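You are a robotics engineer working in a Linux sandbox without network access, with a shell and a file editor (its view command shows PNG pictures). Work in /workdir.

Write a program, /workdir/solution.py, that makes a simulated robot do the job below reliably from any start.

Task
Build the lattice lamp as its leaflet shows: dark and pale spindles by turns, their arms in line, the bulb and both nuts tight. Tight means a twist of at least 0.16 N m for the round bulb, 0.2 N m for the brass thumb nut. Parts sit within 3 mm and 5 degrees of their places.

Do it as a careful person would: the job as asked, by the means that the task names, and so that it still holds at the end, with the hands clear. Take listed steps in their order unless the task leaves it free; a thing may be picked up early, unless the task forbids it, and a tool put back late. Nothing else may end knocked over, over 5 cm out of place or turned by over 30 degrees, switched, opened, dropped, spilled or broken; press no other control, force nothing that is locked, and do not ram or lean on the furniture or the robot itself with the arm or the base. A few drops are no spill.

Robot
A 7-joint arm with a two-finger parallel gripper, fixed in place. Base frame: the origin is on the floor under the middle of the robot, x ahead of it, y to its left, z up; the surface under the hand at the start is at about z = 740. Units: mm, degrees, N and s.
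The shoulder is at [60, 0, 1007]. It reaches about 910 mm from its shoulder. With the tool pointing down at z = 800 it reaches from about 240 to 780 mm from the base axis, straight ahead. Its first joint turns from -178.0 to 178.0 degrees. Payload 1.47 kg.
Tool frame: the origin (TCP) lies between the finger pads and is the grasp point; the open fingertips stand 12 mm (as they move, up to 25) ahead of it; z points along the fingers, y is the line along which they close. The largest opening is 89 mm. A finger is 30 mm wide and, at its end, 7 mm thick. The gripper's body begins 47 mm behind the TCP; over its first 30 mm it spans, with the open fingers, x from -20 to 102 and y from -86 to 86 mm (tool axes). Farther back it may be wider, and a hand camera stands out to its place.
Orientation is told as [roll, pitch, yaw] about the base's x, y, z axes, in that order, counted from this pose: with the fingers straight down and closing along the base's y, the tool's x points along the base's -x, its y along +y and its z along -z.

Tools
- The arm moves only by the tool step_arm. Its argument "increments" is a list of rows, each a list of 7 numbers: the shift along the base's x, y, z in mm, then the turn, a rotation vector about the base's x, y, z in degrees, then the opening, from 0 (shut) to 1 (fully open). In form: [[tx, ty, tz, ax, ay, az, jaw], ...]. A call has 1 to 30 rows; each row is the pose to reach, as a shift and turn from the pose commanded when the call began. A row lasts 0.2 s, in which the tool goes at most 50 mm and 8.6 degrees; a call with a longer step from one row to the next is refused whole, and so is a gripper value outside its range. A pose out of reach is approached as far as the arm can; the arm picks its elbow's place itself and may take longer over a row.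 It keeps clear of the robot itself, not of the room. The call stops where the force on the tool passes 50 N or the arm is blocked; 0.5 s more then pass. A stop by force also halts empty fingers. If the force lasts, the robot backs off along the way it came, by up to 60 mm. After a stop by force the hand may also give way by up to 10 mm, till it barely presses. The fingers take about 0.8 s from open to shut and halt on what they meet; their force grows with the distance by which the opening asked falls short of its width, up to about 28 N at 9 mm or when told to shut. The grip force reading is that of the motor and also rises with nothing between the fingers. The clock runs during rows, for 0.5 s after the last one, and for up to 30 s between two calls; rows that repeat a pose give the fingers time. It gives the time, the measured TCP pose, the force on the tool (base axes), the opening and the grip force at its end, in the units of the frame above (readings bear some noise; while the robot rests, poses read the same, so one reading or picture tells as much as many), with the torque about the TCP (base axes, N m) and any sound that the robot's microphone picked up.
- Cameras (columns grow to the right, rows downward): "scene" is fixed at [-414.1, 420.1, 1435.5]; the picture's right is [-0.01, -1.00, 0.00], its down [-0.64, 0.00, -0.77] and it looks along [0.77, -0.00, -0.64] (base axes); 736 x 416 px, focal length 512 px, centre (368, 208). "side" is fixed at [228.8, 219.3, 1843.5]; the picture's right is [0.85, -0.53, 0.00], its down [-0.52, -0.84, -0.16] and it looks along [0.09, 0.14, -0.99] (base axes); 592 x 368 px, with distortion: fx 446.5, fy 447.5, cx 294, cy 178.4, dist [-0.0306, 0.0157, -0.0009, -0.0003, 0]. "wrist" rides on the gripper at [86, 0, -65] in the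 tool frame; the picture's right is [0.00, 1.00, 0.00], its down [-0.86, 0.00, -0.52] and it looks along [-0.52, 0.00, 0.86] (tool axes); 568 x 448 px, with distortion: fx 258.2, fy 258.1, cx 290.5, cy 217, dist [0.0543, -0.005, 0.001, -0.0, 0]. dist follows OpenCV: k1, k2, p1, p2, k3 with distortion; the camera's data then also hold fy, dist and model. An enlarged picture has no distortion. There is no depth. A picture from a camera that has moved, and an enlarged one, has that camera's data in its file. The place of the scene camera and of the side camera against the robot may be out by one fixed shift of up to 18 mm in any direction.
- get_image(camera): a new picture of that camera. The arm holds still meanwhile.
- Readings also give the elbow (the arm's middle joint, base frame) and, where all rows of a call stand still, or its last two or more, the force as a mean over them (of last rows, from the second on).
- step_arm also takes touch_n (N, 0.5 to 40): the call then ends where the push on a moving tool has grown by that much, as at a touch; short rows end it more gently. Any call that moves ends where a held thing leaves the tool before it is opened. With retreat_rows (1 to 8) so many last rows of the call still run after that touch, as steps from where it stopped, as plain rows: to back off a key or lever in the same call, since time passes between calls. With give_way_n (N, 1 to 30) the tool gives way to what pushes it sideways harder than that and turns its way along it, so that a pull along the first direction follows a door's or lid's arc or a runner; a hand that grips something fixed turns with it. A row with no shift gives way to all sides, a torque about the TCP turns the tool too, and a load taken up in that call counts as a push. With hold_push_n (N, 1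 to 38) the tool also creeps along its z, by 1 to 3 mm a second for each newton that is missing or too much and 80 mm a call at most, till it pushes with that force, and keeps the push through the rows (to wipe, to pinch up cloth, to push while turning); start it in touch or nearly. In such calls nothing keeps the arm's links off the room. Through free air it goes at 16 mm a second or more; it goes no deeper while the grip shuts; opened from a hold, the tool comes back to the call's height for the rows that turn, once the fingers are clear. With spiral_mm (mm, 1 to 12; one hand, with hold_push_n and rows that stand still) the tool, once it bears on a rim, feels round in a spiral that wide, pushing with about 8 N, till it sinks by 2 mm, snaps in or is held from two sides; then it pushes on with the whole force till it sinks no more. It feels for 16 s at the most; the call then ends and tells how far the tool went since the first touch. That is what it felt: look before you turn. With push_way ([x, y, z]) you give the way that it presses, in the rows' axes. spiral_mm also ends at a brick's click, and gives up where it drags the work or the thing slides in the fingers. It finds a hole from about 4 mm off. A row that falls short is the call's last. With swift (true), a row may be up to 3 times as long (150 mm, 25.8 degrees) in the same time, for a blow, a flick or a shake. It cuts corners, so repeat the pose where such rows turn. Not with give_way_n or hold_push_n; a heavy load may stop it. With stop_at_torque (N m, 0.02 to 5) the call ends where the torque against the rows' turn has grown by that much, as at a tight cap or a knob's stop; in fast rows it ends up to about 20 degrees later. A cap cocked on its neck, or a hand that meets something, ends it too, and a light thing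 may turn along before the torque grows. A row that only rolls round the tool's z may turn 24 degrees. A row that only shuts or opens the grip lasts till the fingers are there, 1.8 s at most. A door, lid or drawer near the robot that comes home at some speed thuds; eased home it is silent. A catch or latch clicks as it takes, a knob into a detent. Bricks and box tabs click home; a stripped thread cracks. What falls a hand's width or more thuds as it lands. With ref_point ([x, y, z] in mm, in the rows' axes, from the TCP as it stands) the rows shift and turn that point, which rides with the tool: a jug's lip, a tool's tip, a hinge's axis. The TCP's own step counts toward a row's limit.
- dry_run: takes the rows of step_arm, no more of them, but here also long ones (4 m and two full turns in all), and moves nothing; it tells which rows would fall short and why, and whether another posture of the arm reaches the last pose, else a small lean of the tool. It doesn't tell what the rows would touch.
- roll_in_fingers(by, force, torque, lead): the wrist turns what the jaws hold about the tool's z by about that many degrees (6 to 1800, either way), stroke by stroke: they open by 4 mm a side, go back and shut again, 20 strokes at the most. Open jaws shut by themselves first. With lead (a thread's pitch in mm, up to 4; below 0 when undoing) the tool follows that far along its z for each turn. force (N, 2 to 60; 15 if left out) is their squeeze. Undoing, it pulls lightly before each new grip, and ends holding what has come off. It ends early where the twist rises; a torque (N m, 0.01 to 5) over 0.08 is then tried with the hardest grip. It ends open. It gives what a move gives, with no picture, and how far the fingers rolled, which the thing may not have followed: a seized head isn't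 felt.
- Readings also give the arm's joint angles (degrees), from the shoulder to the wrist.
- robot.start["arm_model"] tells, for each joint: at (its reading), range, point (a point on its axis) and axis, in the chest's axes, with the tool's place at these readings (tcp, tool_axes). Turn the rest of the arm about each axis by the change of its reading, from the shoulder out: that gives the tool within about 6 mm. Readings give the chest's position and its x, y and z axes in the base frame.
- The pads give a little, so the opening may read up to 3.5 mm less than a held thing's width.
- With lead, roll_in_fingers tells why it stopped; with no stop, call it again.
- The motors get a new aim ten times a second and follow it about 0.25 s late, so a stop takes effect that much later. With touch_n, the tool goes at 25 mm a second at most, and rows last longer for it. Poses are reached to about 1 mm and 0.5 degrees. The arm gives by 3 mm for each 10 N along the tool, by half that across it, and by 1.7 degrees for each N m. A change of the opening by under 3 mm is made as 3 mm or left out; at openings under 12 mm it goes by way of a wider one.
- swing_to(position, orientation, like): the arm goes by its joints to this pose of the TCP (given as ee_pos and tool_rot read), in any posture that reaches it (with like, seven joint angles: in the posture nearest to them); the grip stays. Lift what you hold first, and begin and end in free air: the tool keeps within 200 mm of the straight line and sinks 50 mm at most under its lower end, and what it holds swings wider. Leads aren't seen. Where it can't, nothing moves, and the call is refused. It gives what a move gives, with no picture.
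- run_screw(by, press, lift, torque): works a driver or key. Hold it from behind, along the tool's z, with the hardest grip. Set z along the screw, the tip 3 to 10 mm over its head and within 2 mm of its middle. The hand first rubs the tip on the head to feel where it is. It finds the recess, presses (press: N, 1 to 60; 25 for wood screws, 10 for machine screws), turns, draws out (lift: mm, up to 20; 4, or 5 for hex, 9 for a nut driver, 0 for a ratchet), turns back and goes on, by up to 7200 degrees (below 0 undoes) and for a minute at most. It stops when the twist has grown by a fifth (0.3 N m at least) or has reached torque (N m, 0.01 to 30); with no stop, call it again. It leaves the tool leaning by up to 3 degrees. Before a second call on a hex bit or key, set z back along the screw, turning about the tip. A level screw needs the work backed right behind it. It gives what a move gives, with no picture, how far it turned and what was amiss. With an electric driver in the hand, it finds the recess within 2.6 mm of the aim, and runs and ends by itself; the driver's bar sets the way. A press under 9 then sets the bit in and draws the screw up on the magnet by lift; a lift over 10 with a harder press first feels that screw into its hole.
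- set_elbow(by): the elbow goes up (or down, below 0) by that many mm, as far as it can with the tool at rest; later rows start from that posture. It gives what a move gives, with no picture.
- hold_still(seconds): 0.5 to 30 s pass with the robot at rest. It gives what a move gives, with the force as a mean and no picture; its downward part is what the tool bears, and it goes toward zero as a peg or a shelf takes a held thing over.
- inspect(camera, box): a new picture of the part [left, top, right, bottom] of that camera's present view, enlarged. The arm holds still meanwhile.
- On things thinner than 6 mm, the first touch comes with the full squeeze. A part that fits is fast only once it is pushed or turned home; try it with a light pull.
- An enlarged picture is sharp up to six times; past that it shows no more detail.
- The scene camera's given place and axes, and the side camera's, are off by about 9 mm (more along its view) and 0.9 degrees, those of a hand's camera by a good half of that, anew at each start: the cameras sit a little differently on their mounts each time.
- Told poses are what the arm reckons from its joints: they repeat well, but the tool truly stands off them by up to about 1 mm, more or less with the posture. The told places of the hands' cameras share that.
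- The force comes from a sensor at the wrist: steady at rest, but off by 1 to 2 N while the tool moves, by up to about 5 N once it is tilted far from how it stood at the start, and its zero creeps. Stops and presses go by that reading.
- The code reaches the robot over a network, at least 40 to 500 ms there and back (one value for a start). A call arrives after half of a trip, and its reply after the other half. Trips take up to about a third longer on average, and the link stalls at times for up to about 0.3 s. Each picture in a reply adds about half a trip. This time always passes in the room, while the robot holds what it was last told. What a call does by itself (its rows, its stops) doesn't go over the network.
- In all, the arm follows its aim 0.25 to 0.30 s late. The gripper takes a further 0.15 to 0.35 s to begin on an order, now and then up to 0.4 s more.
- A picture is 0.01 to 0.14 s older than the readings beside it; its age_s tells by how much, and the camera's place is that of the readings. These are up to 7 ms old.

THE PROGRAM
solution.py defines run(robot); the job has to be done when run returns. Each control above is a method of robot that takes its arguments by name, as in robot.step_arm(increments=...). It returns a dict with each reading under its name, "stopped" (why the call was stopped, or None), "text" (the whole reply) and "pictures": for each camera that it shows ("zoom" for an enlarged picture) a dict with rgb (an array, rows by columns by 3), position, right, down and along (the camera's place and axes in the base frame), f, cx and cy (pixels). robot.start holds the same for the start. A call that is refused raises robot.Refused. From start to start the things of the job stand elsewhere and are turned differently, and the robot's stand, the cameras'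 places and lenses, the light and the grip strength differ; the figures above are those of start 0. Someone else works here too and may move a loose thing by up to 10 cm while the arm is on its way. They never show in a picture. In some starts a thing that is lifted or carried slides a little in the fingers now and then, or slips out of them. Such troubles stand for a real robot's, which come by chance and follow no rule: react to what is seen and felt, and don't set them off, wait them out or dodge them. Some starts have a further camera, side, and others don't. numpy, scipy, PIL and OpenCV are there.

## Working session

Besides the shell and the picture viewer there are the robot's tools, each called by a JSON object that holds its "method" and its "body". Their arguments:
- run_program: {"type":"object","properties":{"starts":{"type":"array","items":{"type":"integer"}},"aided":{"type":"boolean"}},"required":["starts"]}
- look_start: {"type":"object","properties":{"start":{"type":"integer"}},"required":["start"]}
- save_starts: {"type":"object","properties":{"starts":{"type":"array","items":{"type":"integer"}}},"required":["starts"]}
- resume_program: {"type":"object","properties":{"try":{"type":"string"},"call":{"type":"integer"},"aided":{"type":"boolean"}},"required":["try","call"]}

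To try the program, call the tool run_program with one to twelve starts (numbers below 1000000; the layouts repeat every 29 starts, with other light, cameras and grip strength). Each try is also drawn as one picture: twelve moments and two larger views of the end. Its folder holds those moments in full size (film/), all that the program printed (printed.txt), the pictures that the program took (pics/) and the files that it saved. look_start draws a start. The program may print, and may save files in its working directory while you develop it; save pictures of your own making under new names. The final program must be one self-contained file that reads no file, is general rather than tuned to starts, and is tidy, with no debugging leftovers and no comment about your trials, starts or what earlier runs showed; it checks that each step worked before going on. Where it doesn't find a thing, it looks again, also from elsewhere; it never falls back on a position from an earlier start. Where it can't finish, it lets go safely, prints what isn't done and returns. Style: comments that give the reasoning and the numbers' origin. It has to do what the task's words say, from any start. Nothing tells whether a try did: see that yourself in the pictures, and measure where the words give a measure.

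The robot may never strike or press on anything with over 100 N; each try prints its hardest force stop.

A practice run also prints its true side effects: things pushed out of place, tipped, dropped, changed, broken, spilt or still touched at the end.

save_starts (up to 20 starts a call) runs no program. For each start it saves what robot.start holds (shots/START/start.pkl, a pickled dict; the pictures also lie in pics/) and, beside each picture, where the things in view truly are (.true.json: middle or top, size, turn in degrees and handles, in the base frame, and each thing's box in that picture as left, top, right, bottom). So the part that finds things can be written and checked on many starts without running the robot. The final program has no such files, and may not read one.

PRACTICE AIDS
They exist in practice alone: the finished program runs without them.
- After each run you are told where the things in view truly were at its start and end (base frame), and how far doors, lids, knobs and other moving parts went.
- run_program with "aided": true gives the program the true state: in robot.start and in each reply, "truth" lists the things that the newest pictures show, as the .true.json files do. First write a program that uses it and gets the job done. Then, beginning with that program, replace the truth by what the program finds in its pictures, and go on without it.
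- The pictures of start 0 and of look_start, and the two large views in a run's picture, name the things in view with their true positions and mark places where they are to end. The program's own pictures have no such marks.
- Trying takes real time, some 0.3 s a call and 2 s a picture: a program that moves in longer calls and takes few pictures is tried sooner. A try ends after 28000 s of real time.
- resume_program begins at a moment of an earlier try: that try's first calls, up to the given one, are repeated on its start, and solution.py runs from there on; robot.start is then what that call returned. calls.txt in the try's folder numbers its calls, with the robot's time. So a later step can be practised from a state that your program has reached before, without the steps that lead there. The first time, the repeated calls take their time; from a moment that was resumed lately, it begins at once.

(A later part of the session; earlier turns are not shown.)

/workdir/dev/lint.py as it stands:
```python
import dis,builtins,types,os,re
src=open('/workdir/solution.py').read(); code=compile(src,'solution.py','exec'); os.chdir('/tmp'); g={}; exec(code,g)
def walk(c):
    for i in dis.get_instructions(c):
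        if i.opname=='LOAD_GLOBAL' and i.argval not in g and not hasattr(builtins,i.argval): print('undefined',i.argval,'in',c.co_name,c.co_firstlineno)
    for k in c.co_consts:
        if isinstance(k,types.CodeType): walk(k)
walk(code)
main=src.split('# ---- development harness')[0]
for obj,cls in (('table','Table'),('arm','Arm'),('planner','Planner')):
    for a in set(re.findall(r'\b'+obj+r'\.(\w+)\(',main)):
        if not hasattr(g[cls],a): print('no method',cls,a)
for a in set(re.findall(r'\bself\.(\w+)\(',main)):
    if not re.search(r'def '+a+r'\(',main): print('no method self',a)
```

```bash
cd /workdir && ls && wc -l src/*.py solution.py && cat build.sh
```

```text
build.sh
clean_1635.py
dev
dg.sh
pics
runs
shots
solution.py
src
src_bak_1010
src_bak_1130
src_bak_1200
src_bak_1345
src_bak_1635
start0
v
   236 src/10_shapes.py
   100 src/20_models.py
   323 src/30_vision.py
   426 src/40_search.py
   148 src/45_grips.py
   181 src/50_arm.py
   299 src/60_plan.py
   384 src/70_work.py
   435 src/80_build.py
  2532 solution.py
  5064 total
# [ONLY="['panel']"] build.sh [dev script] [run checkpoint]
cd /workdir; if [ -z "$1" ]; then cat src/*.py > solution.py; else cat src/*.py dev/h.py dev/$1.py > solution.py; fi
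if [ -n "$2" ]; then sed -i "s/^CK=None/CK=('$2',$3)/" solution.py; fi
if [ -n "$ONLY" ]; then sed -i "s/^ONLY=None/ONLY=$ONLY/" solution.py; fi
python3 dev/lint.py
```

```bash
cd /workdir && cat src/80_build.py
```

```text
# ---------------------------------------------------------------------------
# Building the lamp.
# ---------------------------------------------------------------------------
# A place gives a part's pose in the plinth's frame, the heights over it at which the part meets a hole
# or rod, and the pose against it in which the hand's work on the part ends.
Place = collections.namedtuple('Place', 'name kind pose entries before', defaults=((), np.eye(4)))
THREADS = {'bulb': (2.8, .16), 'nut': (1.25, .2)}       # lead, and the twist that the task asks for
PATIENCE = 10       # hitches at one place; a search in vain counts as two more
MIDDLE_RAIL = shift(0, ROW, BAR_TOP + POST_LENGTH)


class Builder(Worker):
    """Works through the leaflet."""

    def __init__(self, robot):
        super().__init__(robot)
        self.places = []
        self.tight = set()      # the names of the places whose thread was felt to be tight
        self.vain = 0           # how many searches in a row have left a part missing
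        self.askew = []         # the built-in spindles whose arms were last seen out of line

    def read_leaflet(self):
        """The leaflet's steps in their order."""
        def away(x):
            return np.linalg.norm((apply(self.table.plinth.pose, [x, ROW, 0]) - self.arm.shoulder)[:2])

        # The hand leans away from the rods and toward the robot, so outer and far spindles go first.
        holes = sorted(range(-2, 3), key=lambda k: (abs(k) < 2, -away(k * PITCH)))
        rods = (('left', -ROD_X), ('right', ROD_X))
        places = [Place('bulb', 'bulb', shift(0, SOCKET_Y, 56.4), (SOCKET_TOP - 64.4,), shift(z=8.))]
        for level, rail_name, floor, colours in (('lower', 'middle rail', BAR_TOP, ('dark', 'pale')),
                                                 ('upper', 'top rail', MIDDLE_RAIL[2, 3] + 20, ('pale', 'dark'))):
            places += [Place(f'{level} {side} post', 'post', shift(x, ROW, floor), (ROD_TOP - floor,)) for side, x in rods]
            places += [Place(f'{level} spindle {k + 3}', colours[k % 2] + ' spindle',
                             shift(k * PITCH, ROW, floor - TENON), (TENON,)) for k in holes]
            places.append(Place(rail_name, rail_name, shift(0, ROW, floor + POST_LENGTH),
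                                (ROD_TOP - floor - POST_LENGTH, TENON)))
        places += [Place(f'{side} nut', 'nut', shift(x, ROW, 202.), (), shift(z=7.)) for side, x in rods]
        # The finger behind the top rail needs the panel leaning back, so it is let go 6 mm over the slot's floor.
        self.places = places + [Place('panel', 'panel', shift(0, SLOT_Y, SLOT_FLOOR), (SLOT_TOP - SLOT_FLOOR - 6.,),
                                      shift(z=10.) @ turn('x', -3.) @ shift(z=-4.))]

    def undone(self):
        return [place for place in self.places if all(thing.place != place.name for thing in self.table.things)]

    def layer(self, place):
        """The posts and spindles that stand free when this place's turn has come."""
        before = itertools.takewhile(lambda other: other is not place, self.places)
        return list(itertools.takewhile(lambda other: other.name.startswith(('lower', 'upper')), list(before)[::-1]))

    def goal(self, place):
        """What carries the place, and the part's pose there."""
        plinth = self.table.plinth
        if place.name.startswith('upper spindle'):
            rail = self.table.all('middle rail')[0]
            return rail, twin(rail.kind, rail.pose, plinth.pose) @ inverse(MIDDLE_RAIL) @ place.pose
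        return plinth, plinth.pose @ place.pose

    @staticmethod
    def hover(place):
        """The height over its goal at which a part is looked at: clear of its neighbours' arms, or of the rod."""
        return max(place.entries, default=0.) + (28. if 'spindle' in place.kind else 14.)

    def plan(self, place, things, begun=None):
        """The best plan for getting one of the things into the place; any that have fallen on or by the plinth go first."""
        base, goal = self.goal(place)
        for group in ([thing for thing in things if self.table.over_plinth(thing.centre, 45. * (thing.lean > 20))], things):
            for planned in (lambda thing: self.planner.plan(thing, goal @ place.before, base, self.hover(place), begun),
                            lambda thing: self.planner.rescue(thing, Relief(self.table.others(thing)), begun),
                            self.planner.stroke):
                plans = [plan for plan in map(planned, group) if np.isfinite(plan.cost)]
                if plans:
                    return min(plans, key=lambda plan: plan.cost)
        raise Hitch('no grip has room', things[0].centre) if things else Hitch('no such part is to be seen')

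    def fetch(self, place):
        """Take a part for the place, planning anew on what a close look shows."""
        arm, table = self.arm, self.table
        for panel in table.loose('panel') if place.kind == 'panel' else ():
            views = self.study(panel.centre, 130., 3)
            fit(panel, views, table.others(panel), FREE, (8., 6., 4., 3., 2.))
            table.find_lean(panel, views, 7.)
            self.confirm(panel, views)
        plan = self.plan(place, table.loose(place.kind))
        for last in (False, False, True):
            if not plan.grip:
                self.rake(plan)
            tool, centre = plan.source @ plan.grip.tool, plan.thing.centre
            arm.set_opening(plan.grip.gap if plan.grip.rough else max(grip.gap for grip in grips(place.kind)) + 3.)
            self.travel(shift(z=60) @ tool)
            view = self.look(plan.thing)
            if last:        # two poses may take turns at being a little better
                plan = plan._replace(source=shift(*plan.thing.centre - centre) @ plan.source)
            else:
                plan = self.plan(place, [plan.thing], plan.grip)
            if plan.grip and arm.steps(tool, plan.source @ plan.grip.tool, 15., 12.) < 1:
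                self.take(plan, view)
                return plan
        raise Hitch('the looks do not agree')

    def slot_in(self, goal):
        """The slot is barely longer than the panel, so one corner goes in first and is drawn to the slot's end."""
        arm = self.arm

        def at(along, height, tilt=3.):
            corner = goal @ shift(90.)
            return (shift(z=height) @ corner @ shift(along, across) @ turn('y', tilt) @ inverse(corner)
                    @ goal @ inverse(self.in_hand))

        def resisted(tool, mm):
            self.press(tool, mm, 4.)
            touched = arm.reply['stopped']
            arm.rest()
            return touched or abs((arm.torque - torque) @ tool[:3, 1]) > .18 or arm.force[2] - force[2] > 2.

        # The slot's mouth lies 11 mm over the goal and takes the panel from 1.6 mm off; the stops at its ends reach to 7.
        for across in (0., 2., -2., 4., -4.):
            self.check(arm.glide(at(-7., 15.), 6.))
            arm.rest()
            force, torque = arm.force, arm.torque
            if not resisted(at(-7., 1.5), 1.5):
                break
            self.check(arm.glide(at(-7., 15.), 6.))
        else:
            raise Hitch('the panel does not go in')
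        for along in np.arange(-4., 8., 1.2):
            if resisted(at(along, 1.5), 1.5):
                break
        if resisted(at(along - 1., 0., 0.), 1.5) and resisted(at(along - 2., 0., 0.), 1.5):
            raise Hitch('an end of the panel is caught')

    def put_panel(self, place, plan):
        """The panel can't be laid aside, so after a miss it is squared up on the table and brought anew."""
        for attempt in range(4):
            if attempt or not plan.final:
                self.change_grip(grips('panel')[0])
            base, goal = self.goal(place)
            goal = self.planner.rate(Relief(self.table.others(self.held)), 'panel', goal @ place.before, [self.grip], 30.)[1][0]
            try:
                return self.slot_in(self.carry(plan._replace(base=base, goal=goal), self.hover(place)))
            except Hitch as hitch:
                if not self.held or attempt == 3:
                    raise
                print(f'{place.name}: {hitch}')
                self.rise()

    def centre_nut(self, goal):
        """Set the nut on the rod's tip, and follow the push on it until it sits centred; beside the tip the push lasts."""
        for _ in range(5):
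            push = self.lower(goal, ())
            if np.linalg.norm(push[:2]) < 2.:
                return
            goal = shift(*.6 * unit(push[:2])) @ goal
            self.check(self.arm.glide(shift(z=3.) @ self.arm.pose, 2.))
        raise Hitch('the nut does not find the rod')

    def start_thread(self):
        """The fingers roll about the tool's axis, so a part that has slid is turned till its thread holds, and taken anew."""
        arm, axis = self.arm, shift(*self.held.pose[:3, 3])
        self.check(arm.glide(axis @ turn('z', -45.) @ inverse(axis) @ arm.aim, 12.))
        arm.set_opening(self.grip.gap)
        self.in_hand = inverse(self.grip.tool)
        self.check(arm.glide(axis @ turn('z', bearing(self.held.pose[:3, 0])) @ self.grip.tool, 6.))

    def take_on_thread(self, place, things):
        """Put the fingers round a part that already stands on its thread; gives the plan for it."""
        arm, plan = self.arm, self.plan(place, things)
        start, self.grip = plan.goal @ plan.grip.tool, plan.grip
        tool = shift(z=(plan.thing.pose - plan.goal)[2, 3]) @ start
        arm.set_opening(plan.grip.gap)
        self.travel(shift(z=20.) @ tool)
        self.check(arm.glide(tool, 5., touch_n=6.))
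        if place.kind == 'nut':
            # A nut that missed the thread has slid down the rod; a light pull brings only such a one back to the tip.
            arm.set_opening(0.)
            arm.rest()
            self.press(shift(z=.5) @ start, .6, 3.)
        self.in_hand = inverse(plan.grip.tool)
        return plan

    def tighten(self, place):
        """Screw the part in the fingers down until the wrist feels the twist, with some to spare."""
        arm = self.arm
        if arm.steps(self.in_hand, inverse(self.grip.tool), 2.5, 1.5) > 1:
            self.start_thread()
        lead, twist_asked = THREADS[place.kind]
        spare = 1.4
        height, lowest = arm.pose[2, 3], (self.goal(place)[1] @ self.grip.tool)[2, 3]
        for _ in range(int(10. / lead) + 3):        # the threads are 8 mm long
            stopped = arm.command('roll_in_fingers', by=360, force=15, torque=spare * twist_asked, lead=lead)
            if 'rose to the torque' in (stopped or ''):
                self.tight.add(place.name)
                break
            if 'nothing' in (stopped or ''):
                break
            spare = 1.15 if stopped else spare
            # The hand creeps up or down from stroke to stroke, so it is brought back to where the part must be.
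            height = max(height - lead, lowest)
            if abs(arm.pose[2, 3] - height) > 1.5:
                arm.jaw = arm.opening / FULL_OPENING
                self.check(arm.glide(shift(z=height - arm.pose[2, 3]) @ arm.pose, 3., touch_n=6.))

    def right_panel(self, place):
        """The slot lets the panel lean so far that its middle is 4.7 mm off.  Upright it stays so, but
        a nudge often sends it over to the other side, so it is looked at after each one."""
        arm, goal, opening, height = self.arm, self.goal(place)[1], 64., 2 * SHAPES['panel'].centre[2]
        # The rear finger works between the crest and a nut; the other one passes in front of the lattice.
        tools = [goal @ hand_pose((x, -opening / 2, height + fingertip(opening)), heading)
                 for x, heading in ((70., 0.), (-70., 180.))]
        tool = tools[self.planner.easiest([shift(z=65.) @ tool for tool in tools], opening) or 0]

        def at(back, up):
            """The pose with the rear pad's tip so far from the middle of the upright panel's top edge."""
            return shift(*back * goal[:3, 1] + up * UP) @ tool

        arm.set_opening(opening)
        self.travel(at(14., 65.))
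        for nudge in range(30):
            self.check(arm.glide(at(14., 9.), 5., touch_n=4.))
            self.robot.hold_still(seconds=2.)       # it rocks for a while
            panel = self.sight(place, [self.picture(Thing('panel', goal), 14.)])
            edge = apply(inverse(goal) @ panel.pose, height * UP)[1] if panel else 0.
            if abs(edge) < 4.6:
                return
            if edge > 0:
                # It tips onto its foot by itself once its top edge is within 3 mm of upright.
                self.check(arm.glide(at(14., -5.), 3., touch_n=3.))
                self.check(arm.glide(at(3.6 - .5 * (nudge % 4), -5.), .5))
            else:
                # No finger fits between it and the rail, so the fingertip bears on its edge and takes it along.
                self.check(arm.glide(at(edge - 2.5, 5.), 5., touch_n=4.))
                self.press(at(edge - 2.5, -4.), .6, 3.)
                for way in (-.6 * UP, (2.5 - edge) * goal[:3, 1], 5. * UP):
                    self.check(arm.glide(shift(*way) @ arm.aim, 1.))

    def push_flat(self, spindle, yaw):
        """Turn a spindle back by the yaw with a light push of the shut fingertips; tells if they had room.

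        Their 14 mm wide edge bears on the block's face; where the spindle is turned far, on the bead of its
        nearer arm.  An arm that points at the hand would only jam, so it is swept aside, clear of the block."""
        arm = self.arm
        if abs(yaw) > 45.:      # the push runs between two points, given along the row and out from the block's face
            near, end = (-16., 5.), (8., 5.)
        else:
            near, end = ((14., 11.), (14., -2.5)) if abs(yaw) > 20. else ((0., 11.), (0., -5.))

        def at(side, tilt, along, out):
            """The hand leans away from the rail; its leading corner lies 16 mm aside and 2 mm behind the tips."""
            return (spindle.pose @ turn('z', side) @ hand_pose((np.sign(yaw) * along, 8.75 + out, 40.), 90. * np.sign(tilt), tilt)
                    @ shift(16. * np.sign(tilt), 0, 2. - fingertip(0.)))

        hands = list(itertools.product((0., 180.), (28, 33, 40, 50, 60, -40, -50, -60)))
        starts = [at(*hand, near[0], 16.) for hand in hands]
        k = self.planner.easiest(starts, 2., [at(*hand, end[0], max(end[1], 0.)) for hand in hands])
        if k is None:
            return False
        arm.set_opening(0.)
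        self.travel(starts[k])
        self.check(arm.glide(at(*hands[k], *near), 3., touch_n=3.))
        self.press(at(*hands[k], *end), .5, 4.5)
        self.check(arm.glide(at(*hands[k], end[0], 16.), 3.))
        return True

    def line_up_arms(self):
        """A spindle between the rails may turn while the nuts are put on."""
        table = self.table
        for pushes in range(8):
            views, yaws = self.study(apply(table.plinth.pose, MIDDLE_RAIL[:3, 3] + 10. * UP), 110., 4), {}
            for spindle in table.all('dark spindle') + table.all('pale spindle'):
                seen, others = Thing(spindle.kind, spindle.pose), table.others(spindle)
                turned = [Thing(seen.kind, seen.pose @ turn('z', yaw)) for yaw in range(-88, 89, 8)]
                seen.pose = max(turned, key=lambda trial: evidence(trial, views, others)).pose
                best_of(seen, [seen.pose @ turn('z', yaw) for yaw in range(-8, 9, 4)], np.zeros((1, 3)), views, others, 1.)
                fit(seen, views, others, doubt([1., 1., .5, .5, .5, 5.]), (1.2, .7, .5, .4, .3))
                yaws[spindle] = wrap(2 * bearing((inverse(spindle.pose) @ seen.pose)[:3, 0])) / 2
            # The pictures tell a spindle's turn to about 1.5 degrees.
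            self.askew = [spindle for spindle in yaws if abs(yaws[spindle]) > (3.3 if pushes < 2 else 4.2)]
            if pushes == 7 or not any([self.push_flat(spindle, yaws[spindle]) for spindle in self.askew]):
                return

    def install(self, place):
        """Get a part into the place and see that it sits there."""
        goal = self.goal(place)[1]
        started = [thing for thing in self.table.loose(place.kind)
                   if place.kind in THREADS and np.linalg.norm((thing.pose - goal)[:2, 3]) < 7.]
        if started:
            plan = self.take_on_thread(place, started)
        else:
            for _ in range(3):
                plan = self.fetch(place)
                if plan.final or place.kind == 'panel':
                    break
                if plan.grip.rough:
                    self.lay_down()
                    raise Hitch('the part was laid in the open and is looked for anew')
                self.stand(plan)
            else:
                raise Hitch('the part cannot be brought to a grip that fits')
            if place.kind == 'panel':
                self.put_panel(place, plan)
            elif place.kind == 'nut':
                self.deliver(plan, self.hover(place), self.centre_nut)
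            else:
                self.deliver(plan, self.hover(place), lambda goal: self.lower(goal, place.entries))
        if place.kind in THREADS:
            self.tighten(place)
        plan.thing.pose = self.goal(place)[1]
        self.release(plan.thing.pose)
        if place.kind == 'panel':
            if self.askew:      # on its stand the panel may have been in the way
                self.line_up_arms()
            self.right_panel(place)
            views = self.study(plan.thing.centre, 130., 3)
        elif place.kind in THREADS:     # screwing may drag the lamp along
            views = self.study_lamp(place)
        else:
            views = [self.picture(plan.thing, 10.)]
            align(views[0], self.table.landmarks(plan.thing), self.table.things)
        if not self.judge(place, views):
            raise Hitch('the part is not seen to sit right', goal[:3, 3])

    def study_lamp(self, place):
        """Pictures of the lamp up to this place, to which the plinth is fitted anew."""
        return self.study(apply(self.table.plinth.pose, [0., ROW / 2, place.pose[2, 3] / 2 + 40.]), 170., 4, lamp_moved=True)

    def sight(self, place, views):
        """The part at or near the place as the pictures show it, if they show one."""
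        table, goal = self.table, self.goal(place)[1]
        thing = Thing(place.kind, goal)
        table.things = [other for other in table.things
                        if other.kind != thing.kind or np.linalg.norm(other.centre - thing.centre) > 20.]
        if place.kind == 'panel':
            table.find_lean(thing, views, 3.5)
        else:
            best_of(thing, [goal], np.arange(0., 11., 1.5)[:, None] * UP, views, table.things, 1.)
            spreads = [.3, .3, 3., .1, .1, .1] if place.kind in THREADS else [1.5, 1.5, 1.5, 1.5, 1.5, 2.]
            fit(thing, views, table.things, doubt(spreads))
            if 'spindle' in thing.kind:
                table.find_arms(thing, views, .04)
        share = match(thing, views, table.things)[0]
        wedged = Thing(place.kind, goal)
        if share < .5 and 'spindle' in thing.kind and len(views) > 1 and table.find_wedged(wedged, views):
            thing = wedged
        elif share < (THERE if len(views) > 1 else .5):
            return None
        table.things.append(thing)
        return thing

    def judge(self, place, views):
        """Tell whether a part sits right at the place; one that only sits near it counts as loose."""
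        thing, goal = self.sight(place, views), self.goal(place)[1]
        if not thing:
            return False
        # Within the task's 3 mm and 5 degrees, less what the pictures may be out by.  The panel is
        # judged at its foot, as taking it out again would not cure a lean; a spindle's last degrees
        # of turn are pushed out once the nuts are on.
        mark, most = (np.zeros(3), 4.6) if place.kind == 'panel' else (thing.shape.centre, 3.2)
        seen = twin(thing.kind, thing.pose, goal)
        off = np.linalg.norm(apply(seen, mark) - apply(goal, mark))
        turned = angle_between(seen[:3, 0], goal[:3, 0]) if len(symmetries(thing.kind)) < 24 else 0.
        if off < 2.6 and turned < 7. and angle_between(seen[:3, 2], UP) < most:
            if place.kind not in THREADS or place.name in self.tight:
                thing.place, thing.pose = place.name, goal
        return bool(thing.place)

    def check_layer(self, rail):
        """Before a rail shuts them in, see that the posts and spindles still sit right."""
        spot = apply(self.table.plinth.pose @ rail.pose, [0, 0, -25.])
        views = self.study(spot, 130., 3)
        if not all([self.judge(place, views) for place in self.layer(rail)]):
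            raise Hitch('a part under it does not sit right', spot)

    def recover(self, place, spot):
        """After a hitch: get clear with an empty hand, and see how things stand where it happened."""
        table = self.table
        self.empty_hand()
        views = []
        if table.over_plinth(spot, 60.):
            views = self.study_lamp(place)
            for other in self.layer(place) + [place]:
                self.judge(other, views)
        table.review(views + self.study(spot, 170., 5), spot, 140.)     # things are moved by 100 mm at most
        if self.vain < 2 or not table.loose(place.kind):
            self.search(PARTS)
            self.vain = (self.vain + 1) * any(map(table.missing, PARTS))

    def empty_hand(self):
        if self.held:
            self.set_down()
        if not self.arm.jaw:
            self.arm.set_opening(self.arm.opening + 12.)
        self.rise()

    def build(self):
        """Work through the places; after a hitch, put things in order and go on from the first one undone."""
        hitches = collections.Counter()
        upset = spot = None
        while self.undone() and max(hitches.values(), default=0) < PATIENCE:
            place = upset or self.undone()[0]
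            try:
                if upset:
                    self.recover(place, spot)
                    hitches[place.name] += 2 * (place in self.undone() and not self.table.loose(place.kind))
                else:
                    if 'rail' in place.kind:
                        self.check_layer(place)
                    elif place.kind == 'panel' and hitches[place.name] < 3:
                        self.line_up_arms()
                    self.install(place)
                upset = None
            except (Hitch, self.robot.Refused) as hitch:
                print(f'{place.name}: {hitch}')
                hitches[place.name] += 1
                upset, spot = place, getattr(hitch, 'spot', None)
                spot = np.r_[(self.arm.pose[:3, 3] if spot is None else spot)[:2], TABLE + 20.]


def run(robot):
    builder = Builder(robot)
    try:
        builder.survey()
        builder.read_leaflet()
        builder.build()
        builder.empty_hand()
    except (Hitch, robot.Refused) as hitch:
        print(f'stopped: {hitch}')
    undone = [place.name for place in builder.undone()] + [f'arms of {spindle.place}' for spindle in builder.askew]
    if not builder.places:
        print('nothing is built')
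    elif undone:
        print('not done: ' + ', '.join(undone))
    else:
        print('the lamp is built')
```

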